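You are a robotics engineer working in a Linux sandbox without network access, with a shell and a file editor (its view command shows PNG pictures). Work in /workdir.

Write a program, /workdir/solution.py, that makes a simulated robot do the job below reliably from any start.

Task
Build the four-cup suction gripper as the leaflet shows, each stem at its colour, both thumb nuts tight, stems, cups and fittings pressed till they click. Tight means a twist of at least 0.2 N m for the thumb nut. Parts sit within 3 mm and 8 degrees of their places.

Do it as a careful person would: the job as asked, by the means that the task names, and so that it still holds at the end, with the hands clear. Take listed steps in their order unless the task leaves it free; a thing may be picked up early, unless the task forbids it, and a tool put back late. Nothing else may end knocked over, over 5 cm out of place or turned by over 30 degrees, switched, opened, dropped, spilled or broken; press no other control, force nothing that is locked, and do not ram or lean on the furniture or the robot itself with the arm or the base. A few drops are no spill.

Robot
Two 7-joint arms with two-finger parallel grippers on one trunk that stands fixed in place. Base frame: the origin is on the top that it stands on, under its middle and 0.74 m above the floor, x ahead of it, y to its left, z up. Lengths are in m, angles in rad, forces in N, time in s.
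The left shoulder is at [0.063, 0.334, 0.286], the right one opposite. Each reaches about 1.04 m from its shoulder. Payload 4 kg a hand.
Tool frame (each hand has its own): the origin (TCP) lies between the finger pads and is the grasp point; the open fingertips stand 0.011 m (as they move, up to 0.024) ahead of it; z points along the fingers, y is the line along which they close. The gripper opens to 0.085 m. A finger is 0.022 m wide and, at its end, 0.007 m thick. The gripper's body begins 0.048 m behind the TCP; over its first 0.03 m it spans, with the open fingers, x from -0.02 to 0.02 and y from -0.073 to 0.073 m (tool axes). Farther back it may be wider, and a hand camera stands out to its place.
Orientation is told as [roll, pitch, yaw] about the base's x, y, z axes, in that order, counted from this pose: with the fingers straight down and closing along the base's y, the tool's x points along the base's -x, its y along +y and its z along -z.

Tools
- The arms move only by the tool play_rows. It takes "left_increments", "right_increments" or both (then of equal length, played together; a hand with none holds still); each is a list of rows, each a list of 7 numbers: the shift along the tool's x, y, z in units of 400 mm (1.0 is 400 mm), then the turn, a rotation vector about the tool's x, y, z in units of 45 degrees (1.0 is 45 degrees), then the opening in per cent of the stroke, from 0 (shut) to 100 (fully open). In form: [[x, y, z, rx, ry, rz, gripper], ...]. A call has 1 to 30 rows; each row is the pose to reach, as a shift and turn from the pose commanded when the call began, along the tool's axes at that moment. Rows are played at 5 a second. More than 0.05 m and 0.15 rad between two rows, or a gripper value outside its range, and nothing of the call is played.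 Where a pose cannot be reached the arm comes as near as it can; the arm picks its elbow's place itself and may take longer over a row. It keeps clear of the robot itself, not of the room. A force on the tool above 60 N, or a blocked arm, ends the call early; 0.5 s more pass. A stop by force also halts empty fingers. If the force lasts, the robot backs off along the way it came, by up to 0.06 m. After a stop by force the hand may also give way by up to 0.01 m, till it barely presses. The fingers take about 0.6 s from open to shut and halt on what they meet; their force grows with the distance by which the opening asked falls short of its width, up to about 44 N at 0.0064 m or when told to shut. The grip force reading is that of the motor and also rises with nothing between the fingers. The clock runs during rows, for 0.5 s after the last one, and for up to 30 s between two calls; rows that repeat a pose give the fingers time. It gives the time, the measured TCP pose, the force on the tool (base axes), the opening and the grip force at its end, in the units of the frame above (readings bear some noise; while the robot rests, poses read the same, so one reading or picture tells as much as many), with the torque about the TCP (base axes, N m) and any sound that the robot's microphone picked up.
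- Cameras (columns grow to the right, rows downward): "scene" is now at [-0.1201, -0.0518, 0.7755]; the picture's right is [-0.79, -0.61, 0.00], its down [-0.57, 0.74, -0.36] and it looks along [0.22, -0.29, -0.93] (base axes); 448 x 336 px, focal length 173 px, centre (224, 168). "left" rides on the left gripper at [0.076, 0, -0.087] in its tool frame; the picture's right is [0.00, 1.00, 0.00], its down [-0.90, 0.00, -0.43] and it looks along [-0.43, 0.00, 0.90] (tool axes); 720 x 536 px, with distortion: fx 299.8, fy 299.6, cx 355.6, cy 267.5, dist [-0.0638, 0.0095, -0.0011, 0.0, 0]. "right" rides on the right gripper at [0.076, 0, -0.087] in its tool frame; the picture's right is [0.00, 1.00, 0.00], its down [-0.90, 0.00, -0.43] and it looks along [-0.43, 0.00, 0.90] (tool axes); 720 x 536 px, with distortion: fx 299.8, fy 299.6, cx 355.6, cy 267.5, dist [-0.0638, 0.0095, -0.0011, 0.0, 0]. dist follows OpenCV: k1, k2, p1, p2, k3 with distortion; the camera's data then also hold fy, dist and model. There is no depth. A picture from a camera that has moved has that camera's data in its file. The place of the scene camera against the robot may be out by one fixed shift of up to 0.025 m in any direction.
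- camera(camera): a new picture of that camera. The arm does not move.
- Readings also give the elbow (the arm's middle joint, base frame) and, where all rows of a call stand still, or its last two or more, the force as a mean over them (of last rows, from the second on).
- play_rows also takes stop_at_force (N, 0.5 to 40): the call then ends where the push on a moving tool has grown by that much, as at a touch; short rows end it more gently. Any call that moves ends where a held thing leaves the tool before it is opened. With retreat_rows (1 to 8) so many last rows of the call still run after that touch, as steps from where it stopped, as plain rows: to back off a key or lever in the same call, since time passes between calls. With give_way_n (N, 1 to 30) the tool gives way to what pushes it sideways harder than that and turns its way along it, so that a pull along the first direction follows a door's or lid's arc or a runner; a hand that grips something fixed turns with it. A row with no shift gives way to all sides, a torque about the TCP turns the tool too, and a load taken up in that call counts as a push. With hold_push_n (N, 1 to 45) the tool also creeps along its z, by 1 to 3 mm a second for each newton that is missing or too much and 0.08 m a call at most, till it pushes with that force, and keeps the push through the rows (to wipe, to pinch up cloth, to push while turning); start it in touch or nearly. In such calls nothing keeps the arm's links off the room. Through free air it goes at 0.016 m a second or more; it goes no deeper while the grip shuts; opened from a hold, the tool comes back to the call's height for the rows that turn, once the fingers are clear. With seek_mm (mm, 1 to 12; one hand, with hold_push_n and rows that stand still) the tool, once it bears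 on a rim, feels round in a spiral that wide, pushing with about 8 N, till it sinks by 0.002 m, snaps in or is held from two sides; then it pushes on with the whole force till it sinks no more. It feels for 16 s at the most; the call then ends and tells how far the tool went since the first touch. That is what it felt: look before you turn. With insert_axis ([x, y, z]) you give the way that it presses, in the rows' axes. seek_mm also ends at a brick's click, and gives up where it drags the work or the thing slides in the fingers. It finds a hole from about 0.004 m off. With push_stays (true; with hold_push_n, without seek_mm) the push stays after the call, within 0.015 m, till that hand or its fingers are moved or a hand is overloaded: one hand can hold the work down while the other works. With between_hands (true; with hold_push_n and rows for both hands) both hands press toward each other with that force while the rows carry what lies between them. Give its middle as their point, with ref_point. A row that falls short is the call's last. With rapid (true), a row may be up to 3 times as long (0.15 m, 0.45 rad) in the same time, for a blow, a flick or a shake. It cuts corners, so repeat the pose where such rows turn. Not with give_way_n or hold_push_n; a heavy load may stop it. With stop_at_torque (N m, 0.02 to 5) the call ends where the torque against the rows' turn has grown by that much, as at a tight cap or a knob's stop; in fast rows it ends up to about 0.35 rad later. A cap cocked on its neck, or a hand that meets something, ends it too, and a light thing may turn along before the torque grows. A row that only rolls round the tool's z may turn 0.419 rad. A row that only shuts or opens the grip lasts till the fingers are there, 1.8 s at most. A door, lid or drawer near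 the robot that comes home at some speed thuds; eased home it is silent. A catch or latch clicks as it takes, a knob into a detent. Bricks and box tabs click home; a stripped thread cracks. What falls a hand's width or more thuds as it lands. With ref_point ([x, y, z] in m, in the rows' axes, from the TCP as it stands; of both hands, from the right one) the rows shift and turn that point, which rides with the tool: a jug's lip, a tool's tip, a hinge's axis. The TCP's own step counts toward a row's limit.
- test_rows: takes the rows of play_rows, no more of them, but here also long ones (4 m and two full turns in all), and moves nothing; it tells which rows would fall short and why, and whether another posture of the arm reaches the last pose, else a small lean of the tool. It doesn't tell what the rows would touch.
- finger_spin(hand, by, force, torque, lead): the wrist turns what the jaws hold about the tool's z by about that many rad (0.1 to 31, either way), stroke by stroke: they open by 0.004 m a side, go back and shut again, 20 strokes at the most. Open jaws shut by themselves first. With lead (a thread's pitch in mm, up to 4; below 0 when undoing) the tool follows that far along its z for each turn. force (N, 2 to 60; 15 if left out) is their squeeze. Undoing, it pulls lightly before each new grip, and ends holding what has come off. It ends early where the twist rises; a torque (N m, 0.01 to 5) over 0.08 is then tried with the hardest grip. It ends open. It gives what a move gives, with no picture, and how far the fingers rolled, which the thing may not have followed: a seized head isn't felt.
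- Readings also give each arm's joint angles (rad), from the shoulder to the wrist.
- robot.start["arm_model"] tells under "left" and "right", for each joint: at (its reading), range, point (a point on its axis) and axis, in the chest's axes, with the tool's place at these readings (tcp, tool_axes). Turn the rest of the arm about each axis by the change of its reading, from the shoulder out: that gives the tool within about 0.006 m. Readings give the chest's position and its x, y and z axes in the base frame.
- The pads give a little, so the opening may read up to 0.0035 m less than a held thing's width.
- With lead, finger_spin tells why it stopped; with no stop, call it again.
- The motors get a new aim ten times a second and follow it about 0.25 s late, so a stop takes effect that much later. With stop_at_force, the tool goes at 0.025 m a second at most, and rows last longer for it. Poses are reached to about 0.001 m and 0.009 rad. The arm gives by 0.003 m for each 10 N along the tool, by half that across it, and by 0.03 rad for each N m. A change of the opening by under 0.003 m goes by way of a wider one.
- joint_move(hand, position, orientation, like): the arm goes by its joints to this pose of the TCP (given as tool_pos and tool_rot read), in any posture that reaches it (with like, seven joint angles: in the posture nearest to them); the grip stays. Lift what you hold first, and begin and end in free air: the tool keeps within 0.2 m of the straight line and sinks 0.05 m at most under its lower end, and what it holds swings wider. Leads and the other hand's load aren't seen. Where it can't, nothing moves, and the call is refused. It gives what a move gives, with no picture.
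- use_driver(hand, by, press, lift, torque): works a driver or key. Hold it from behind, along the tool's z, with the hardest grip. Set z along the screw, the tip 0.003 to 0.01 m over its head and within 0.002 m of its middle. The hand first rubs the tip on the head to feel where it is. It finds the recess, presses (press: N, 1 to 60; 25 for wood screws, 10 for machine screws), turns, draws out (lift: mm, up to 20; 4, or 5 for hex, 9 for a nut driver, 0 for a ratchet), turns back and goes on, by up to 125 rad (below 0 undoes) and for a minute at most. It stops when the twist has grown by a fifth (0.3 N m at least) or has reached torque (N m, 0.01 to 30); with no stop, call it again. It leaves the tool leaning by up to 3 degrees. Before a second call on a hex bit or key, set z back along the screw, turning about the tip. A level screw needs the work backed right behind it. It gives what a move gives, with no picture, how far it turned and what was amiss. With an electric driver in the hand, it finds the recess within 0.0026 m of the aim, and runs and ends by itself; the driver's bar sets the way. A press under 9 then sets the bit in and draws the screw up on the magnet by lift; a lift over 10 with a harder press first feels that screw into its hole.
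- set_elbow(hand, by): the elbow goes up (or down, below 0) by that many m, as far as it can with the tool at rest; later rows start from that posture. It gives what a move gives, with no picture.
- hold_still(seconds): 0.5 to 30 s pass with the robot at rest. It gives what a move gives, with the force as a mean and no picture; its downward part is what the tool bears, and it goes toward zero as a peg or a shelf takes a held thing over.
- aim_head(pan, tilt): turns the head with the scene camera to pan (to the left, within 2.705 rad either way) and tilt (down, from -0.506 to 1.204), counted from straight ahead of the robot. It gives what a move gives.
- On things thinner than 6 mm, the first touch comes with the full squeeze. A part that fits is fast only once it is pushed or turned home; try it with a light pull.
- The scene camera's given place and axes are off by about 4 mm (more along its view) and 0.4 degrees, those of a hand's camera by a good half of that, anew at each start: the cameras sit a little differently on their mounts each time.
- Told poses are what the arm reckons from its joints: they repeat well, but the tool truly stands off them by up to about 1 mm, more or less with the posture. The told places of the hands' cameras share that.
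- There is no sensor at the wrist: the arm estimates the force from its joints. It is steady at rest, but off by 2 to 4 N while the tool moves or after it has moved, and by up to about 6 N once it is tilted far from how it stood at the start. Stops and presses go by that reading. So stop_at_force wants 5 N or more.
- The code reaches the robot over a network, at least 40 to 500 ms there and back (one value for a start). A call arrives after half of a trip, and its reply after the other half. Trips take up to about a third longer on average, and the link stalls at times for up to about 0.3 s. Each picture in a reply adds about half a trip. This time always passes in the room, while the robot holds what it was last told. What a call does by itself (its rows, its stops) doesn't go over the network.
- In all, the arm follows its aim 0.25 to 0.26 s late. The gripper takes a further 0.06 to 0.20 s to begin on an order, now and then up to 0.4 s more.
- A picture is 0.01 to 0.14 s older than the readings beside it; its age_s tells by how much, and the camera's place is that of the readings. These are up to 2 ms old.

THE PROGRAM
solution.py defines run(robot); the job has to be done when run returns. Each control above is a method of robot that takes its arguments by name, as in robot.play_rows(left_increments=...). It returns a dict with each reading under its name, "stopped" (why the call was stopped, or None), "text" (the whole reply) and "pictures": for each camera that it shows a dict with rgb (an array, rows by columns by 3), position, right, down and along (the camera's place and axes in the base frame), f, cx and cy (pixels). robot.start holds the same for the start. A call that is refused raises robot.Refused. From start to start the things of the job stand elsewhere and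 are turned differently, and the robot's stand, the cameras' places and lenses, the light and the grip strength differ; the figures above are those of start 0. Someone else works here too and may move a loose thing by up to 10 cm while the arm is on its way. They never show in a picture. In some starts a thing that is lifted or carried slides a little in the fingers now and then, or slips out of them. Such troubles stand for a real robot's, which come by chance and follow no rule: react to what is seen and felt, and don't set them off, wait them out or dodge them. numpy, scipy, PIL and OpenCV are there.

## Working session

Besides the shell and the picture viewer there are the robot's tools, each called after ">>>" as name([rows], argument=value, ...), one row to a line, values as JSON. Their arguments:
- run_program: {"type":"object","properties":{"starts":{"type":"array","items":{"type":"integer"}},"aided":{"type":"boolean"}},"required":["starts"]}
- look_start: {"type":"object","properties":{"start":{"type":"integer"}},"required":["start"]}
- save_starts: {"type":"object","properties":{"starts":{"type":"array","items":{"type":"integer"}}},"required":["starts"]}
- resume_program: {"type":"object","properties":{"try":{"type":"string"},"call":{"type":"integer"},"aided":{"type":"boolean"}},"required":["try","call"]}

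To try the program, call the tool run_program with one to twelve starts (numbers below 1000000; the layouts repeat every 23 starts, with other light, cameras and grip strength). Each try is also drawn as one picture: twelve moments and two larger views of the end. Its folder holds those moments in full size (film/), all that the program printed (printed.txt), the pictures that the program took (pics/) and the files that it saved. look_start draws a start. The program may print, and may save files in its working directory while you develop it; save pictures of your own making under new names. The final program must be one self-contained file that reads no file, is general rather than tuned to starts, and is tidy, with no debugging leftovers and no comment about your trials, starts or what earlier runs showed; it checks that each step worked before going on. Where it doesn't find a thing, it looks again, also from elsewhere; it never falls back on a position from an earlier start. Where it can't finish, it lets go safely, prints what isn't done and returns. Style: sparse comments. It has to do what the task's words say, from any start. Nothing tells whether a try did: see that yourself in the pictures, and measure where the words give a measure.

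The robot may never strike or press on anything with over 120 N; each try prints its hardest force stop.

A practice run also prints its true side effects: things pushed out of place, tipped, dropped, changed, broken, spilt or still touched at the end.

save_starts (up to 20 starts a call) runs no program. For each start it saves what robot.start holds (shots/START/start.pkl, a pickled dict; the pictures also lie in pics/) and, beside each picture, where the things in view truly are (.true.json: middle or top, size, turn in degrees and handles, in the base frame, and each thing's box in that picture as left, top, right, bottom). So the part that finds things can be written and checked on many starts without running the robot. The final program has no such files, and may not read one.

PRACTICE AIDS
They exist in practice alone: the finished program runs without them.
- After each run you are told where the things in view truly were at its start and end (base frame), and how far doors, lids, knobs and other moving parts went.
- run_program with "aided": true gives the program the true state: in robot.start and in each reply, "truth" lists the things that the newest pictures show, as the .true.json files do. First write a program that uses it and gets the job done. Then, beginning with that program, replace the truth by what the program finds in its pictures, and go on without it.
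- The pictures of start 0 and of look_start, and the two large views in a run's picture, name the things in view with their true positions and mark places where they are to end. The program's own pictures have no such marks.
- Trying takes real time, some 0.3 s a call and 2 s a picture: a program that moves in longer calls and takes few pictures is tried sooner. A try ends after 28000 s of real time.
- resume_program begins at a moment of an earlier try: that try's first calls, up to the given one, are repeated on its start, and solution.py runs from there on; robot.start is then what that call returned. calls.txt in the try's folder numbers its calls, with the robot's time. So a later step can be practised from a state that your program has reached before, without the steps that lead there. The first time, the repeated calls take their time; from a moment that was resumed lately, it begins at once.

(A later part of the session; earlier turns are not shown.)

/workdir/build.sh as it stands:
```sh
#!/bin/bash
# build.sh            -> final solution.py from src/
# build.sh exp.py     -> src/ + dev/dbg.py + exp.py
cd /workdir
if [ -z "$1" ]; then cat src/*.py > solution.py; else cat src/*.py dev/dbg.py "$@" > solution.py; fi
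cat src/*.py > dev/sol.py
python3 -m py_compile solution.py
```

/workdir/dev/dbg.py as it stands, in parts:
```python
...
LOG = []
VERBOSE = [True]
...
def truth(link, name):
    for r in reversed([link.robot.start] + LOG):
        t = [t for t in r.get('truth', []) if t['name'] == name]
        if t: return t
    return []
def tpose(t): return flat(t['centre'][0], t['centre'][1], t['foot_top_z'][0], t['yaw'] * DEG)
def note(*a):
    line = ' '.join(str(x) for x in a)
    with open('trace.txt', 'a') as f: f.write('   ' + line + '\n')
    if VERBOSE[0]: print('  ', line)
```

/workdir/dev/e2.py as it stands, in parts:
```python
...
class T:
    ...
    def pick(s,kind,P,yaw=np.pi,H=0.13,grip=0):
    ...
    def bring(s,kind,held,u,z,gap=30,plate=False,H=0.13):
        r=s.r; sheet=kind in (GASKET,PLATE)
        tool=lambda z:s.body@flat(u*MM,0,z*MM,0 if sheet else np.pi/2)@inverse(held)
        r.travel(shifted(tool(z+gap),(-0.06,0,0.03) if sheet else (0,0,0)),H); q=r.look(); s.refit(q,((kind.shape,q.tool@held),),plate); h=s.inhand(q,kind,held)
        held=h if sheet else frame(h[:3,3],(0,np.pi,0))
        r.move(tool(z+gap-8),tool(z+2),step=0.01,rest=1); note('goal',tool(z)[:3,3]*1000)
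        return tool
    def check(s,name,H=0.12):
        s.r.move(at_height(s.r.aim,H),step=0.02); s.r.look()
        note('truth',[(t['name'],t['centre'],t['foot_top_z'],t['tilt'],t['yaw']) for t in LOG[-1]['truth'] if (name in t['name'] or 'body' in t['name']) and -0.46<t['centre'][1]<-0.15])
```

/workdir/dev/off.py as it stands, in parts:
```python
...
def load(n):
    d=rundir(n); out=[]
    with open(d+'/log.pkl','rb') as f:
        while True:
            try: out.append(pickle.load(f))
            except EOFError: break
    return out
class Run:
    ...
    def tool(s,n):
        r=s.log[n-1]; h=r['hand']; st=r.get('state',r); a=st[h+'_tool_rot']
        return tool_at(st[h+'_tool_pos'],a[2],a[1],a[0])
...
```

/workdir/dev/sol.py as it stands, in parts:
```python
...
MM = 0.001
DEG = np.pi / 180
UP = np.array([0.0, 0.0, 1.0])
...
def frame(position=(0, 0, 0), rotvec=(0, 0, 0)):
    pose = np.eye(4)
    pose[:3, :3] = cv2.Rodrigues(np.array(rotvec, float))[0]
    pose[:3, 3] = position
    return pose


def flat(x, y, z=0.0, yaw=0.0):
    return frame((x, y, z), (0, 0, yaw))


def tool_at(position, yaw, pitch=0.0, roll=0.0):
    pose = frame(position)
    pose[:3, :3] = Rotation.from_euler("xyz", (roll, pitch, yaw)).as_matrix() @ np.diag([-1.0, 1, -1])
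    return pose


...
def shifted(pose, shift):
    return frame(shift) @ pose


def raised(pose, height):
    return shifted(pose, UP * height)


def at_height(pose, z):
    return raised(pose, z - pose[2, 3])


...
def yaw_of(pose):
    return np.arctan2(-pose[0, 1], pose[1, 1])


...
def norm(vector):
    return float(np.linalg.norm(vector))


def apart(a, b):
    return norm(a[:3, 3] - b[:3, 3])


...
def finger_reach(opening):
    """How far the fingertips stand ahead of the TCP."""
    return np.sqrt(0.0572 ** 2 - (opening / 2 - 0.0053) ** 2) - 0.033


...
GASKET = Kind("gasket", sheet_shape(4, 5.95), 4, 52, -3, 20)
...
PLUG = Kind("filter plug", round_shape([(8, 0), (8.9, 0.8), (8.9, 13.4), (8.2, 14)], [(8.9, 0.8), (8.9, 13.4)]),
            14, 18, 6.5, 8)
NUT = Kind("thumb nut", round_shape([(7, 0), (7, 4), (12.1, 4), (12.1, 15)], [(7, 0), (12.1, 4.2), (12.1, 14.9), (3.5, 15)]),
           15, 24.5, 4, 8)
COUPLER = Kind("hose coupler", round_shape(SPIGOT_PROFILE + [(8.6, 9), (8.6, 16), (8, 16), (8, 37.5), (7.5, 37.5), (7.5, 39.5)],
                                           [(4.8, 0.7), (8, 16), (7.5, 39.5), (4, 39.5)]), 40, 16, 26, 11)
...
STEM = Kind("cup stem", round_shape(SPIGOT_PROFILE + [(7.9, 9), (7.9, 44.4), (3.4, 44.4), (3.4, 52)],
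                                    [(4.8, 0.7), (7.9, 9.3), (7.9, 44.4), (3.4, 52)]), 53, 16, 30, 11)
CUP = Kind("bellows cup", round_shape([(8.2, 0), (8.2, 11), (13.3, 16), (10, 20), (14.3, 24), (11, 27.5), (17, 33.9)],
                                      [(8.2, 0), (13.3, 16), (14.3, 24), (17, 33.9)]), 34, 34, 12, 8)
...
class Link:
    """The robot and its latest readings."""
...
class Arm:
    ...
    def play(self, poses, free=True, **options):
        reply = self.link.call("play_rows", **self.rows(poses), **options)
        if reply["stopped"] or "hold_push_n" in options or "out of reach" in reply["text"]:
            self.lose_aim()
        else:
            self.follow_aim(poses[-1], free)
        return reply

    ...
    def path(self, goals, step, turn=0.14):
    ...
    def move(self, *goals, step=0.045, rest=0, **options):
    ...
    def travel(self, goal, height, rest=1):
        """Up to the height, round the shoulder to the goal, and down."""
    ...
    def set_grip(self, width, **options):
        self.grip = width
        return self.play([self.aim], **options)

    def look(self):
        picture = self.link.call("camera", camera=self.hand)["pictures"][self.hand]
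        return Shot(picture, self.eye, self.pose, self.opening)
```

```bash
cd /workdir; sed -e 's/ r\[[^]]*\]//; s/ T\[[^]]*\]//' runs/016_start8/trace.txt | cut -c1-200
```

```text
#1 379.7 r   p[318.0, -406.2, 97.6] F[-1.4, 0.3, 0.9] o0.016 g32.2 
   in
#2 380.7 r   p[318.2, -406.0, 96.6] F[-2.3, 1.2, -0.6] o0.016 g31.7 
#3 381.6 r   p[318.1, -406.1, 96.7] F[-2.4, 1.9, -0.6] o0.016 g32.2 
#4 382.6 r   p[318.0, -406.0, 95.5] F[-2.7, 0.5, 0.3] o0.016 g31.8 
#5 383.6 r   p[318.1, -406.1, 94.8] F[-3.0, 0.7, -0.5] o0.016 g31.5 
#6 384.5 r   p[318.2, -406.2, 94.6] F[-1.7, -0.4, 2.1] o0.016 g32.1 
#7 385.4 r   p[318.1, -406.1, 94.5] F[-2.2, -0.7, 3.1] o0.016 g32.1 
#8 386.4 r   p[317.8, -405.7, 93.7] F[-2.6, 1.6, 4.9] o0.016 g32.3 {'heard': 'snap'}
   pull
#9 387.4 r   p[317.8, -405.7, 93.7] F[-2.9, 2.6, 1.5] o0.016 g32.2 
#10 388.3 r   p[317.8, -405.7, 93.7] F[-2.7, 3.5, -1.5] o0.016 g32.3 
#11 389.2 r   p[317.8, -405.8, 93.7] F[-2.4, 3.5, -4.4] o0.016 g31.8 
#12 390.2 r   p[318.2, -406.4, 96.6] F[-2.2, 2.2, -0.1] o0.016 g31.5 {'heard': 'pop'}
   again
#13 392.0 r   p[318.0, -405.5, 93.7] F[-5.1, 1.2, 9.7] o0.016 g32.0 {'heard': 'snap'}
   out and in
#14 393.7 r   p[318.3, -406.0, 104.8] F[-0.6, -0.5, -0.9] o0.016 g32.4 {'heard': 'pop'}
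#15 396.5 r   p[317.8, -405.8, 93.8] F[-2.3, 0.6, 10.0] o0.016 g31.9 {'heard': 'snap'}
   side x
#16 397.4 r   p[317.8, -405.8, 93.8] F[-1.9, 0.4, 10.1] o0.016 g31.6 
#17 398.4 r   p[317.8, -405.8, 93.8] F[-2.9, -1.3, 10.6] o0.016 g32.0 
#18 399.3 r   p[317.9, -405.8, 93.8] F[-4.6, -0.1, 10.0] o0.016 g31.8 
#19 400.3 r   p[317.9, -405.8, 93.8] F[-4.8, 0.1, 9.8] o0.016 g31.3 
#20 401.2 r   p[318.0, -405.8, 93.8] F[-7.1, 0.3, 11.4] o0.016 g31.5 
#21 402.2 r   p[318.0, -405.8, 93.8] F[-7.1, 1.0, 10.6] o0.016 g32.0 
   out and in
#22 404.1 r   p[318.6, -406.4, 104.6] F[-0.4, 0.8, -1.0] o0.016 g31.9 {'heard': 'pop'}
#23 406.9 r   p[318.1, -405.6, 93.9] F[-3.0, 1.9, 9.5] o0.016 g31.1 {'heard': 'snap'}
   side y
#24 407.8 r   p[318.1, -405.5, 93.9] F[-1.5, 0.6, 9.1] o0.016 g31.8 
#25 408.8 r   p[318.1, -405.4, 93.9] F[-2.2, -0.9, 8.6] o0.016 g31.9 
#26 409.7 r   p[318.1, -405.4, 93.9] F[-2.6, -0.9, 9.0] o0.016 g31.9 
#27 410.7 r   p[318.1, -405.4, 93.9] F[-1.4, -2.2, 8.8] o0.016 g31.8 
#28 411.6 r   p[318.1, -405.4, 93.9] F[-2.5, -3.4, 8.3] o0.016 g31.8 
#29 412.6 r   p[318.1, -405.4, 93.9] F[-2.4, -3.3, 8.3] o0.016 g31.4 
   out and in
#30 414.5 r   p[318.7, -406.3, 104.5] F[0.1, -1.1, -1.3] o0.016 g31.5 {'heard': 'pop'}
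#31 417.3 r   p[318.1, -405.8, 93.7] F[-1.9, 1.7, 9.8] o0.016 g31.9 {'heard': 'snap'}
#32 419.0 r   p[318.1, -405.8, 93.7] F[0.4, 0.2, 1.2] o0.0283 g0.1 
#33 camera right 
   [('red cup stem', [0.317, -0.405, 0.066], [0.04, 0.093], 90.0, 0)]
#34 423.5 r   p[193.9, -29.7, 87.8] F[-0.2, -0.4, 0.7] o0.0485 g0.0 
#35 camera right 
   part bellows cup 0.84 [ 0.2087  0.2704 -0.    ] [ 0.1942 -0.0297  0.008 ]
#36 425.9 r   p[193.8, -29.9, 42.0] F[0.1, 1.4, 0.5] o0.0485 g0.1 
#37 427.7 r   p[194.0, -29.8, 42.3] F[-0.1, 0.3, 0.5] o0.0336 g31.7 
   held [ 0.2086 -0.1736 34.2996]
#38 429.1 r   p[194.5, -30.0, 62.4] F[-0.4, 0.0, -1.1] o0.0336 g31.8 
#39 433.0 r   p[317.4, -405.9, 154.7] F[-0.8, -0.8, -0.9] o0.0336 g31.7 
#40 camera right 
   body 0.78 [-0.5753 -0.0631  0.1044 -0.9049] [ 0.3171 -0.3096  0.0001] 89.94815131389916
   inhand 0.82 [ 0.054  -0.0095  0.1583 -5.4967 -0.6525 -0.0026]
   expect [ 0.3176 -0.4058  0.1374] []
#41 435.2 r   p[317.2, -405.5, 127.2] F[-0.2, -1.4, 1.1] o0.0336 g31.6 
   goal [ 316.7244 -405.495   126.5623]
#42 437.0 r   p[317.3, -405.4, 120.1] F[-2.2, -0.3, 0.5] o0.0336 g31.5 
   in
#43 437.9 r   p[317.5, -405.6, 120.2] F[-1.7, -0.1, 0.2] o0.0336 g31.5 
#44 438.9 r   p[317.5, -405.5, 119.7] F[-2.4, -0.7, 1.8] o0.0336 g32.2 
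#45 439.8 r   p[317.7, -405.6, 119.0] F[-1.9, -0.2, -0.3] o0.0336 g31.7 {'heard': 'snap, pop'}
   pull
#46 440.8 r   p[317.5, -405.6, 120.0] F[-1.1, -1.1, 1.1] o0.0336 g32.1 
#47 441.7 r   p[317.6, -405.5, 120.0] F[-0.7, -1.2, 1.4] o0.0336 g31.9 
#48 442.7 r   p[317.6, -405.7, 121.1] F[-0.6, -0.7, -0.2] o0.0336 g31.2 
#49 443.6 r   p[317.4, -405.3, 122.4] F[0.0, -0.4, -1.3] o0.0336 g31.8 
#50 444.6 r   p[317.6, -405.5, 123.6] F[0.8, -0.6, -1.5] o0.0336 g31.6 
#51 445.5 r   p[317.6, -405.4, 124.2] F[-0.5, 0.8, -1.4] o0.0336 g31.9 
#52 446.5 r   p[317.5, -405.2, 125.0] F[-1.3, 0.9, -1.0] o0.0336 g31.2 
#53 447.4 r   p[317.5, -405.4, 126.0] F[-1.4, 1.2, -3.0] o0.0336 g31.9 
#54 448.4 r   p[317.4, -405.4, 127.8] F[-0.6, 2.3, -2.9] o0.0336 g31.7 
#55 449.3 r   p[317.6, -405.3, 128.7] F[-0.6, 1.1, -1.0] o0.0336 g31.5 
#56 450.3 r   p[317.4, -405.5, 129.5] F[-1.0, 1.5, -1.1] o0.0336 g31.6 
#57 451.2 r   p[317.4, -405.3, 130.5] F[0.0, 0.7, -2.8] o0.0336 g31.5 
#58 452.2 r   p[317.6, -405.3, 131.4] F[0.2, 1.1, -2.1] o0.0336 g31.2 
#59 453.1 r   p[317.6, -405.1, 132.6] F[-1.3, 1.4, -1.5] o0.0336 g32.0 
   again
#60 456.1 r   p[317.8, -405.6, 118.7] F[-1.0, -2.5, 7.3] o0.0336 g31.5 
   out and in
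#61 457.6 r   p[317.6, -405.2, 127.7] F[1.4, 0.5, -0.5] o0.0336 g31.7 
#62 460.0 r   p[317.8, -405.5, 118.7] F[-2.2, -0.6, 8.6] o0.0336 g31.5 
   side x
#63 460.9 r   p[317.9, -405.5, 118.7] F[-1.6, -0.6, 8.3] o0.0336 g31.0 
#64 461.9 r   p[318.1, -405.5, 118.7] F[-1.8, -0.8, 6.7] o0.0336 g32.4 
#65 462.8 r   p[319.0, -405.5, 118.8] F[-3.7, 0.5, 8.1] o0.0336 g32.2 
#66 463.8 r   p[319.2, -405.3, 118.8] F[-3.1, 0.5, 8.5] o0.0336 g31.2 
#67 464.7 r   p[320.0, -405.5, 118.9] F[-2.4, 0.5, 8.4] o0.0336 g32.2 
#68 465.7 r   p[320.1, -405.3, 118.9] F[-1.3, 0.5, 8.2] o0.0336 g32.0 
   out and in
#69 467.6 r   p[317.5, -405.8, 128.1] F[-0.4, 0.5, -1.8] o0.0336 g31.5 
#70 470.0 r   p[317.6, -405.5, 118.8] F[-1.8, -1.3, 5.9] o0.0336 g31.6 
   side y
#71 470.9 r   p[317.4, -405.2, 118.8] F[-1.4, -1.0, 5.9] o0.0336 g31.2 
#72 471.9 r   p[317.4, -405.1, 118.8] F[-1.3, -0.8, 5.8] o0.0336 g31.0 
#73 472.8 r   p[317.6, -404.6, 118.8] F[-1.3, -2.2, 5.8] o0.0336 g31.8 
#74 473.8 r   p[317.6, -404.5, 118.8] F[-1.0, -1.7, 6.3] o0.0336 g31.6 
#75 474.7 r   p[317.8, -404.1, 118.9] F[-0.4, -3.6, 7.6] o0.0336 g31.3 
#76 475.7 r   p[317.8, -404.1, 118.9] F[-0.4, -3.4, 7.2] o0.0336 g32.3 
   out and in
#77 477.6 r   p[317.2, -405.3, 127.5] F[1.6, -0.4, -1.1] o0.0336 g31.8 
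#78 480.0 r   p[317.5, -405.4, 118.7] F[-0.7, -0.1, 6.4] o0.0336 g31.6 
#79 481.6 r   p[317.4, -405.3, 118.7] F[-0.9, 0.1, -0.2] o0.0464 g0.1 
#80 camera right 
   [('red cup stem', [0.317, -0.405, 0.066], [0.039, 0.092], 90.0, 0)]
```

```bash
cd /workdir && python3 - <<'E'
import sys; sys.path.insert(0,'/workdir/dev')
from off import *
L=load(16)
for k in (7,8,12,13,33,44,45,46,52,59,60,61,68,69,78,80): print(k,[(t['centre'],t['foot_top_z'],t['tilt']) for t in L[k-1].get('truth',[]) if 'red' in t['name']])
E
ls runs/016_start8/film
```

```text
7 [([0.317, -0.406, 0.067], [0.04, 0.094], 1)]
8 [([0.317, -0.405, 0.066], [0.04, 0.093], 0)]
12 [([0.318, -0.406, 0.069], [0.042, 0.095], 0)]
13 [([0.317, -0.405, 0.066], [0.04, 0.093], 0)]
33 [([0.317, -0.405, 0.066], [0.04, 0.093], 0)]
44 [([0.317, -0.405, 0.066], [0.04, 0.093], 0)]
45 [([0.317, -0.406, 0.066], [0.039, 0.093], 1)]
46 [([0.317, -0.406, 0.067], [0.041, 0.094], 1)]
52 [([0.317, -0.406, 0.072], [0.046, 0.099], 1)]
59 [([0.317, -0.405, 0.08], [0.053, 0.106], 1)]
60 [([0.318, -0.406, 0.066], [0.039, 0.093], 1)]
61 [([0.317, -0.405, 0.075], [0.048, 0.101], 1)]
68 [([0.318, -0.405, 0.066], [0.039, 0.093], 2)]
69 [([0.317, -0.406, 0.075], [0.049, 0.102], 1)]
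78 [([0.317, -0.405, 0.066], [0.039, 0.093], 1)]
80 [([0.317, -0.405, 0.066], [0.039, 0.092], 0)]
00_295s.png
01_312s.png
02_329s.png
03_349s.png
04_369s.png
05_389s.png
06_389s.png
07_411s.png
08_433s.png
09_456s.png
10_482s.png
11_482s.png
```

```bash
cd /workdir
cat > dev/e3.py <<'E'
def st(s,name):
    note([(t['name'],t['centre'],t['foot_top_z'],t['yaw'],t['tilt']) for t in LOG[-1]['truth'] if name in t['name'] and -0.15>t['centre'][1]>-0.5])
def until(r,d,n,word):
    for i in range(n):
        q=r.play([shifted(r.aim,np.array(d)*MM)],free=False)
        if word in (q.get('heard') or ''): return True
def run(robot):
    s=T(robot); r=s.r; VERBOSE[0]=False
    r.move(raised(r.aim,-14*MM),step=0.0015,free=False); r.set_grip(0.022)
    for i,(P,u) in enumerate(((flat(.194,-.03,.008),-96),(flat(.194,.03,.008),32))):
        if i:
            held=s.pick(STEM,flat(.122,.09,.011),H=0.19,grip=0); tool=s.bring(STEM,held,u,48,H=0.19,plate=True)
            r.move(tool(48-12),step=0.0015,free=False); r.set_grip(0.022)
        held=s.pick(CUP,P,H=0.19,grip=0); tool=s.bring(CUP,held,u,92,H=0.19,plate=True)
        r.move(tool(92-4),step=0.0015,free=False); r.set_grip(0.042); st(s,'stem')
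        r.move(raised(r.aim,0.035)); r.set_grip(0.021); r.look()
        z=(84.5+34)*MM+finger_reach(0.021)
        r.move(at_height(r.aim,z+3*MM),step=0.003)
        if i==0: until(r,(0,0,-.7),12,'snap')
        else: r.move(at_height(r.aim,z-4*MM),step=0.0015,free=False)
        st(s,'stem'); s.check('stem',0.19)
E
./build.sh dev/e2.py dev/e3.py
```

```text
(no output)
```

>>> resume_program(try="015_start8", call=217, aided=true)

```text
start 8: the program ran to its end; ended at 458 s after 49 calls; force stops 0; side effects: none; picture: runs/017_start8/film.png
truly, at the start (base frame, m): gripper body middle [0.208, -0.311, 0.03], turned 99.0 degrees; filter plug middle [0.247, -0.725, 0.015], turned -90.0 degrees; filter plug middle [0.29, -0.695, 0.015], turned -90.0 degrees; filter plug middle [0.29, -0.545, 0.015], turned -90.0 degrees; filter plug middle [0.247, -0.515, 0.015], turned -90.0 degrees; gasket middle [0.196, -0.62, 0.022], turned 90.0 degrees; port plate middle [0.114, -0.62, 0.025], turned 90.0 degrees; thumb nut middle [0.248, -0.65, 0.016], turned -90.0 degrees; thumb nut middle [0.248, -0.59, 0.016], turned -90.0 degrees; hose coupler middle [0.267, -0.07, 0.031], turned 90.0 degrees; vacuum sensor middle [0.267, 0.0, 0.029], turned 90.0 degrees; brass silencer middle [0.267, 0.07, 0.033], turned 90.0 degrees; red cup stem middle [0.122, 0.03, 0.038], turned 90.0 degrees; green cup stem middle [0.122, 0.09, 0.038], turned 90.0 degrees; bellows cup middle [0.194, -0.09, 0.025], turned -90.0 degrees; bellows cup middle [0.194, -0.03, 0.025], turned -90.0 degrees
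truly, at the end (base frame, m): gripper body middle [0.316, -0.309, 0.03], turned 90.0 degrees; filter plug middle [0.317, -0.341, 0.027], turned -93.0 degrees; gasket middle [0.317, -0.309, 0.037], turned 90.0 degrees; port plate middle [0.317, -0.309, 0.043], turned 90.0 degrees; thumb nut middle [0.248, -0.65, 0.016], turned -90.0 degrees; thumb nut middle [0.317, -0.373, 0.056], turned -121.0 degrees; hose coupler middle [0.317, -0.437, 0.046], turned 90.0 degrees; vacuum sensor middle [0.317, -0.309, 0.057], turned 90.0 degrees; brass silencer middle [0.267, 0.07, 0.033], turned 90.0 degrees; red cup stem middle [0.317, -0.405, 0.066], turned 90.0 degrees; yellow cup stem middle [0.122, -0.09, 0.038], turned 90.0 degrees; green cup stem middle [0.316, -0.277, 0.066], turned 90.0 degrees; blue cup stem middle [0.122, -0.03, 0.038], turned 90.0 degrees; bellows cup middle [0.194, -0.09, 0.025], turned -90.0 degrees; bellows cup middle [0.317, -0.405, 0.102], turned -90.0 degrees; bellows cup middle [0.316, -0.277, 0.102], turned -90.0 degrees
```

```bash
cd /workdir; sed -e 's/ r\[[^]]*\]//; s/ T\[[^]]*\]//' $(ls -d runs/* | tail -1)/trace.txt | cut -c1-220
```

```text
#1 380.7 r   p[317.6, -405.8, 93.6] F[-5.4, 1.8, 11.1] o0.016 g32.2 {'heard': 'snap'}
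#2 382.3 r   p[317.5, -405.8, 93.6] F[-2.4, 0.7, -0.1] o0.0224 g0.0 
#3 386.7 r   p[194.2, -31.1, 88.8] F[-1.2, -0.7, -0.2] o0.0485 g0.0 
#4 camera right 
   part bellows cup 0.84 [ 0.3033 -0.5951 -0.    ] [ 0.1943 -0.0306  0.008 ]
#5 389.1 r   p[194.4, -30.7, 41.4] F[-0.1, -0.7, 1.3] o0.0485 g0.0 
#6 390.5 r   p[194.6, -30.6, 41.8] F[-0.4, -0.6, 1.0] o0.0333 g31.6 
   held [-0.2291 -0.0054 33.8005]
#7 391.8 r   p[194.8, -30.3, 62.0] F[0.2, -0.6, -0.8] o0.0333 g32.3 
#8 395.8 r   p[316.6, -404.7, 154.5] F[0.3, -1.2, 0.3] o0.0333 g31.1 
#9 camera right 
   body 0.78 [-0.2972  0.2278  0.1077 -1.8688] [ 0.3168 -0.3093  0.0001] 89.89292297689602
   inhand 0.82 [-0.2244 -0.1762 -0.0295  0.3299  0.0696  0.0162]
   expect [ 0.3164 -0.4046  0.1377] []
#10 397.8 r   p[317.3, -405.5, 127.3] F[-0.8, 0.2, 0.1] o0.0333 g31.3 
   goal [ 317.0449 -405.4792  125.8787]
#11 399.4 r   p[317.4, -405.5, 121.3] F[-0.8, -1.2, -1.7] o0.0333 g31.7 
#12 401.1 r   p[317.4, -405.6, 121.3] F[-0.9, -0.9, -2.1] o0.0424 g0.1 
   [('red cup stem', [0.317, -0.405, 0.066], [0.04, 0.093], 90.0, 0)]
#13 402.0 r   p[316.8, -405.5, 156.3] F[-0.7, 1.5, -1.2] o0.0424 g0.0 
#14 403.4 r   p[317.0, -405.4, 156.1] F[0.2, 1.3, -1.0] o0.0217 g0.1 
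#15 camera right 
#16 405.4 r   p[317.5, -405.6, 145.1] F[-0.1, -0.3, -0.4] o0.0217 g0.0 
#17 406.3 r   p[317.6, -406.0, 144.2] F[-0.6, 0.4, -0.8] o0.0217 g0.0 
#18 407.3 r   p[317.6, -405.9, 144.3] F[-0.3, 0.9, -1.1] o0.0217 g0.0 
#19 408.2 r   p[317.6, -405.9, 143.7] F[0.0, 0.9, 0.6] o0.0217 g0.5 
#20 409.2 r   p[317.5, -406.0, 142.9] F[-0.8, 1.2, -1.3] o0.0217 g0.7 {'heard': 'snap'}
   [('red cup stem', [0.317, -0.405, 0.066], [0.04, 0.093], 90.0, 0)]
#21 410.5 r   p[317.2, -405.3, 189.8] F[-0.3, 0.0, -1.2] o0.0217 g0.0 
#22 camera right 
   truth [('gripper body', [0.316, -0.309, 0.03], [0.0, 0.061], 0, 90.0), ('red cup stem', [0.317, -0.405, 0.066], [0.04, 0.093], 0, 90.0)]
#23 415.8 r   p[123.1, 90.1, 113.3] F[0.8, 2.0, 1.3] o0.0304 g0.1 
#24 camera right 
   part cup stem 0.78 [0.2498 0.1169 0.    ] [0.1222 0.0901 0.011 ]
#25 418.1 r   p[122.3, 90.1, 64.8] F[0.8, -0.6, 0.3] o0.0304 g0.1 
#26 419.3 r   p[122.5, 90.1, 65.0] F[-0.1, -0.1, 1.2] o0.016 g31.6 
   held [-0.2503 -0.1245 53.9999]
#27 420.6 r   p[122.9, 90.1, 85.2] F[0.1, -1.5, -1.9] o0.016 g31.9 
#28 425.0 r   p[317.1, -277.1, 132.0] F[-0.2, -0.7, -1.3] o0.016 g31.2 
#29 camera right 
   body 0.77 [-0.2082  0.6254  0.3101  0.3814] [ 0.3161 -0.3095  0.0004] 89.9147730229982
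   inhand 0.69 [-0.0567 -0.2428 -0.0629  6.8524 -9.2831  0.05  ]
   expect [ 0.3168 -0.2772  0.1045] [([0.317, -0.277, 0.105], 0)]
#30 427.2 r   p[316.2, -278.0, 104.5] F[-2.0, -0.6, 1.9] o0.016 g31.5 
   goal [ 316.8345 -277.9946  102.35  ]
#31 430.0 r   p[316.6, -277.5, 93.2] F[-3.6, 2.0, 9.7] o0.016 g31.3 {'heard': 'snap'}
#32 431.8 r   p[316.6, -277.5, 93.2] F[1.1, 0.8, -0.8] o0.0224 g0.1 
#33 435.9 r   p[194.3, 29.5, 89.3] F[-1.9, 1.2, 0.9] o0.0485 g0.0 
#34 camera right 
   part bellows cup 0.82 [ 0.2129 -0.1521 -0.    ] [0.1942 0.0298 0.008 ]
#35 438.3 r   p[194.1, 30.0, 43.3] F[0.6, -0.5, -1.3] o0.0485 g0.1 
#36 440.0 r   p[194.2, 30.1, 43.7] F[-1.1, -0.4, 0.3] o0.0336 g31.3 
   held [ 0.0133  0.0736 35.7008]
#37 441.3 r   p[195.4, 29.8, 64.0] F[-0.7, 0.3, -0.8] o0.0336 g31.6 
#38 445.1 r   p[316.4, -278.1, 157.2] F[0.7, -0.2, 2.5] o0.0336 g32.1 
#39 camera right 
   body 0.69 [-0.2226 -0.1145 -0.1144 -0.1652] [ 0.3163 -0.3097  0.0003] 89.905305374915
   inhand 0.83 [-0.1741 -0.3144 -0.0305  5.4492 -1.4514  0.0014]
   expect [ 0.3165 -0.2781  0.1385] [([0.316, -0.278, 0.139], 1)]
#40 447.1 r   p[316.5, -278.1, 129.3] F[-0.8, -1.1, -1.0] o0.0336 g31.5 
   goal [ 316.4993 -278.1382  127.9734]
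#41 448.7 r   p[316.7, -278.0, 123.9] F[-0.9, 1.4, -1.0] o0.0336 g31.7 
#42 450.3 r   p[316.7, -278.1, 123.9] F[-0.5, 1.5, -1.1] o0.0424 g0.0 
   [('red cup stem', [0.317, -0.405, 0.066], [0.04, 0.093], 90.0, 0), ('green cup stem', [0.316, -0.277, 0.066], [0.04, 0.093], 90.0, 0)]
#43 451.3 r   p[317.5, -278.4, 158.7] F[0.5, -1.8, -3.1] o0.0424 g0.2 
#44 452.6 r   p[317.0, -278.2, 159.4] F[0.3, -0.5, -2.4] o0.0203 g0.0 
#45 camera right 
#46 454.8 r   p[316.7, -278.3, 145.9] F[-1.2, -0.1, 0.7] o0.0203 g0.1 
#47 456.6 r   p[317.2, -277.6, 142.5] F[-1.1, -3.4, 14.3] o0.0203 g0.0 {'heard': 'snap, pop'}
   [('red cup stem', [0.317, -0.405, 0.066], [0.04, 0.093], 90.0, 0), ('green cup stem', [0.316, -0.277, 0.066], [0.039, 0.092], 90.0, 0)]
#48 457.9 r   p[317.4, -278.4, 189.3] F[-1.1, 1.4, 0.9] o0.0203 g0.2 
#49 camera right 
   truth [('gripper body', [0.316, -0.309, 0.03], [0.0, 0.061], 0, 90.0), ('red cup stem', [0.317, -0.405, 0.066], [0.04, 0.093], 0, 90.0), ('green cup stem', [0.316, -0.277, 0.066], [0.039, 0.092], 0, 90.0)]
```

```bash
cd /workdir
cat > dev/e3.py <<'E'
def st(s,name):
    note([(t['name'],t['centre'],t['foot_top_z'],t['tilt']) for t in LOG[-1]['truth'] if name in t['name'] and -0.15>t['centre'][1]>-0.5])
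def until(r,d,n,word):
    for i in range(n):
        q=r.play([shifted(r.aim,np.array(d)*MM)],free=False)
        if word in (q.get('heard') or ''): return True
def run(robot):
    s=T(robot); r=s.r; VERBOSE[0]=False; r.look()
    g=tool_at([.3166,-.2777,.144],np.pi)
    r.move(g,step=0.01); note('a press')
    if not until(r,(0,0,-1.5),6,'snap'):
        st(s,'green'); r.move(raised(g,0.005)); r.set_grip(0.044); r.move(at_height(g,.121),step=0.01); r.set_grip(0)
        note('b by cup'); r.move(at_height(g,.126),step=0.002); r.move(at_height(g,.122),step=0.002,free=False)
        ok=until(r,(0,0,-1),6,'snap'); st(s,'green'); r.set_grip(0.044); r.move(at_height(g,.17))
        if not ok:
            note('c by stem'); G=tool_at([.3166,-.2777,.073],np.pi,-0.9)@frame((0,0,-0.015)); r.grip=0.022
            r.move(at_height(G@frame((0,0,-0.04)),.17),G@frame((0,0,-0.04)),rest=1); r.look(); r.move(G,step=0.006,rest=1); r.look(); r.set_grip(0,free=False)
            r.move(raised(G,0.005),step=0.002); st(s,'green'); r.move(raised(G,0.002),step=0.002); until(r,(0,0,-1),6,'snap'); st(s,'green')
            r.set_grip(0.022); r.move(G@frame((0,0,-0.04)),at_height(G@frame((0,0,-0.04)),.17),step=0.01)
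    r.grip=0.021; g=tool_at([.3171,-.4055,.1435],np.pi); r.travel(raised(g,0.01),.17); r.look(); r.move(g,step=0.003)
    note('red'); until(r,(0,0,-.7),10,'pop'); st(s,'red')
    s.check('stem',0.19)
E
./build.sh dev/e2.py dev/e3.py
```

```text
(no output)
```

>>> resume_program(try="017_start8", call=266, aided=true)

```text
start 8: the program ran to its end; ended at 512 s after 44 calls; force stops 0; side effects: none; picture: runs/018_start8/film.png
truly, at the start (base frame, m): gripper body middle [0.208, -0.311, 0.03], turned 99.0 degrees; filter plug middle [0.247, -0.725, 0.015], turned -90.0 degrees; filter plug middle [0.29, -0.695, 0.015], turned -90.0 degrees; filter plug middle [0.29, -0.545, 0.015], turned -90.0 degrees; filter plug middle [0.247, -0.515, 0.015], turned -90.0 degrees; gasket middle [0.196, -0.62, 0.022], turned 90.0 degrees; port plate middle [0.114, -0.62, 0.025], turned 90.0 degrees; thumb nut middle [0.248, -0.65, 0.016], turned -90.0 degrees; thumb nut middle [0.248, -0.59, 0.016], turned -90.0 degrees; hose coupler middle [0.267, -0.07, 0.031], turned 90.0 degrees; vacuum sensor middle [0.267, 0.0, 0.029], turned 90.0 degrees; brass silencer middle [0.267, 0.07, 0.033], turned 90.0 degrees; red cup stem middle [0.122, 0.03, 0.038], turned 90.0 degrees; green cup stem middle [0.122, 0.09, 0.038], turned 90.0 degrees; bellows cup middle [0.194, -0.09, 0.025], turned -90.0 degrees; bellows cup middle [0.194, -0.03, 0.025], turned -90.0 degrees
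truly, at the end (base frame, m): gripper body middle [0.316, -0.309, 0.03], turned 90.0 degrees; filter plug middle [0.247, -0.725, 0.015], turned -90.0 degrees; filter plug middle [0.29, -0.695, 0.015], turned -90.0 degrees; filter plug middle [0.317, -0.341, 0.027], turned -93.0 degrees; gasket middle [0.317, -0.309, 0.037], turned 90.0 degrees; port plate middle [0.317, -0.309, 0.043], turned 90.0 degrees; thumb nut middle [0.248, -0.65, 0.016], turned -90.0 degrees; thumb nut middle [0.317, -0.373, 0.056], turned -121.0 degrees; hose coupler middle [0.317, -0.437, 0.046], turned 90.0 degrees; vacuum sensor middle [0.317, -0.31, 0.058], turned 77.0 degrees; brass silencer middle [0.267, 0.07, 0.033], turned 90.0 degrees; red cup stem middle [0.317, -0.405, 0.066], turned 90.0 degrees; yellow cup stem middle [0.122, -0.09, 0.038], turned 90.0 degrees; green cup stem middle [0.316, -0.277, 0.066], turned 90.0 degrees; blue cup stem middle [0.122, -0.03, 0.038], turned 90.0 degrees; bellows cup middle [0.194, -0.09, 0.025], turned -90.0 degrees
```

```bash
cd /workdir; sed -e 's/ r\[[^]]*\]//; s/ T\[[^]]*\]//' $(ls -d runs/* | tail -1)/trace.txt | cut -c1-220
```

```text
#1 camera right 
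#2 460.6 r   p[316.1, -277.9, 143.9] F[1.0, 0.8, -0.4] o0.0203 g0.3 
   a press
#3 461.5 r   p[316.3, -278.5, 142.9] F[0.7, -0.2, 1.2] o0.0203 g0.5 
#4 462.5 r   p[316.5, -278.4, 142.9] F[-0.4, -0.7, 6.3] o0.0203 g0.3 
#5 463.4 r   p[316.7, -278.3, 142.8] F[-1.2, -0.5, 10.1] o0.0203 g0.0 
#6 464.4 r   p[317.2, -277.9, 142.4] F[-2.7, -0.1, 15.8] o0.0207 g0.5 
#7 465.3 r   p[317.2, -278.0, 142.3] F[-2.2, 0.7, 19.3] o0.0207 g1.0 
#8 466.5 r   p[317.2, -277.7, 142.3] F[-1.9, -0.6, 25.4] o0.0213 g1.5 
   [('green cup stem', [0.317, -0.277, 0.066], [0.039, 0.092], 0)]
#9 467.4 r   p[317.1, -278.0, 149.3] F[-1.5, -0.4, -3.0] o0.0203 g0.1 
#10 468.8 r   p[316.9, -278.1, 149.0] F[-1.3, 0.0, -2.1] o0.0445 g0.0 
#11 470.1 r   p[316.4, -277.5, 120.5] F[-0.7, 0.0, 0.0] o0.0445 g0.0 
#12 471.8 r   p[316.4, -277.6, 120.9] F[-1.3, 0.8, 0.1] o0.0336 g31.6 
   b by cup
#13 473.1 r   p[316.6, -278.0, 126.2] F[0.1, -0.9, -0.8] o0.0336 g31.4 
#14 474.5 r   p[316.6, -278.0, 122.0] F[0.1, -0.8, 0.4] o0.0336 g31.8 
#15 475.4 r   p[316.7, -278.0, 121.8] F[-0.4, -1.0, 2.5] o0.0336 g31.8 
#16 476.4 r   p[317.0, -277.6, 120.9] F[-1.0, -2.3, 3.4] o0.0336 g31.7 
#17 477.3 r   p[317.1, -277.6, 120.9] F[-1.0, -2.6, 6.6] o0.0336 g31.8 
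#18 478.3 r   p[317.3, -277.5, 120.8] F[-1.3, -3.3, 10.4] o0.0336 g32.3 
#19 479.2 r   p[317.6, -277.3, 120.9] F[-2.4, -3.3, 13.8] o0.0336 g32.2 
#20 480.2 r   p[317.9, -277.4, 120.9] F[-1.7, -1.7, 16.7] o0.0336 g32.3 
   [('green cup stem', [0.317, -0.277, 0.066], [0.039, 0.093], 1)]
#21 481.8 r   p[318.0, -277.4, 121.0] F[-1.2, -0.4, 0.2] o0.0445 g0.1 
#22 483.0 r   p[315.4, -277.9, 164.8] F[-1.3, -0.1, 0.2] o0.0445 g0.1 
   c by stem
#23 485.7 r   p[359.3, -278.0, 106.8] F[-0.7, -1.1, -0.3] o0.0224 g0.1 
#24 camera right 
#25 488.5 r   p[328.3, -278.0, 83.2] F[1.6, 0.1, 0.5] o0.0224 g0.1 {'heard': 'pop'}
#26 camera right 
#27 490.1 r   p[328.6, -278.0, 82.3] F[2.5, -1.1, 0.6] o0.0163 g32.0 
#28 491.5 r   p[328.9, -277.9, 87.2] F[0.9, 0.7, -2.1] o0.0163 g32.0 
   [('green cup stem', [0.317, -0.278, 0.071], [0.044, 0.098], 0)]
#29 492.6 r   p[328.7, -277.8, 84.3] F[-0.1, 1.9, -0.7] o0.0163 g31.8 
#30 493.6 r   p[328.6, -277.6, 83.5] F[0.3, 1.4, -0.7] o0.0163 g31.6 
#31 494.5 r   p[328.7, -277.5, 83.4] F[0.9, 1.3, 1.4] o0.0163 g31.8 
#32 495.5 r   p[328.4, -277.5, 82.5] F[1.3, 0.2, 2.7] o0.0163 g32.1 {'heard': 'snap'}
   [('green cup stem', [0.316, -0.277, 0.066], [0.04, 0.093], 0)]
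#33 497.1 r   p[328.4, -277.4, 81.7] F[1.2, 0.4, -0.4] o0.0224 g0.1 
#34 500.3 r   p[359.5, -278.2, 169.5] F[0.5, -0.7, -1.4] o0.0224 g0.0 
#35 503.1 r   p[316.9, -405.3, 153.3] F[-0.7, -0.9, 0.4] o0.0203 g0.1 
#36 camera right 
#37 505.1 r   p[317.1, -405.4, 142.8] F[1.1, -0.7, 1.3] o0.0203 g0.1 
   red
#38 506.0 r   p[317.1, -405.5, 142.8] F[1.1, -0.4, 0.8] o0.0203 g0.1 
#39 506.9 r   p[317.1, -405.5, 142.8] F[0.2, -0.5, 4.2] o0.0207 g0.7 
#40 507.9 r   p[317.2, -405.5, 142.8] F[0.2, -1.2, 7.0] o0.0207 g0.1 
#41 508.9 r   p[317.2, -405.5, 142.8] F[0.1, -0.9, 7.0] o0.0207 g0.3 
#42 509.8 r   p[317.6, -405.6, 142.6] F[-0.9, -0.9, 8.5] o0.0203 g0.2 {'heard': 'pop'}
   [('red cup stem', [0.317, -0.405, 0.066], [0.039, 0.092], 0)]
#43 511.1 r   p[316.1, -404.9, 189.7] F[0.8, -0.4, -0.1] o0.0203 g0.0 
#44 camera right 
   truth [('gripper body', [0.316, -0.309, 0.03], [0.0, 0.061], 0, 90.0), ('red cup stem', [0.317, -0.405, 0.066], [0.039, 0.092], 0, 90.0), ('green cup stem', [0.316, -0.277, 0.066], [0.04, 0.093], 0, 90.0)]
```

```bash
cd /workdir
cat > dev/e3.py <<'E'
def run(robot):
    VERBOSE[0]=False
    L=Link(robot); r=Arm(L,'right'); l=Arm(L,'left')
    l.move(tool_at([0.45,0.35,0.3],0))
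    for p,y in (([0.24,-0.60,0.17],180),([0.18,-0.56,0.12],90),([0.16,-0.62,0.10],180),([0.18,-0.68,0.12],260),([0.31,-0.31,0.17],180),([0.24,-0.02,0.17],180),([0.19,0.04,0.15],110)):
        r.travel(tool_at(p,y*DEG),0.12); r.look()
    for name,kind in (('filter plug',PLUG),('gasket',GASKET),('thumb nut',NUT),('hose coupler',COUPLER),('red cup stem',STEM),('bellows cup',CUP)):
        t=truth(L,name)
        if not t: print('no',name); continue
        P=tpose(t[-1]); yaw=yaw_of(P) if kind is GASKET else np.pi
        r.grip=(kind.width+14)*MM
        r.travel(tool_at(P[:3,3]+UP*(kind.height*MM+0.05),yaw),0.13); r.look()
        near=lambda: min((t for t in LOG[-1]['truth'] if t['name']==name),key=lambda t:norm(np.array(t['centre'])-P[:3,3]),default=None)
        G=tool_at(P[:3,3]+UP*(kind.tips*MM+finger_reach(kind.width*MM)),yaw)
        if near() is None or apart(tpose(near()),P)>0.003: print('moved before hover',name,P[:3,3],near(),len(LOG)); continue
        r.move(G,step=0.012)
        if apart(tpose(near()),P)>0.003: print('moved after hover',name,P[:3,3],near(),len(LOG)); continue
        r.set_grip(0); up=at_height(G,0.13)
        r.move(raised(G,0.02),step=0.007)
        q=r.move(up,shifted(up,(0.12,0,0)),up,raised(G,0.02)); t=near()
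        d=np.array(t['centre'])-P[:3,3]-UP*(0.02+kind.height*MM/2)
        if q['stopped'] or norm(d)>0.002 or t['tilt']>4: print(name,len(LOG),q['stopped'],q.get('heard'),r.opening,d,t['tilt'])
        if q['stopped']: r.look(); continue
        r.move(raised(G,0.001),step=0.004,stop_at_force=8); r.set_grip((kind.width+14)*MM)
    r.move(raised(r.aim,0.08))
E
./build.sh dev/e3.py
```

```text
(no output)
```

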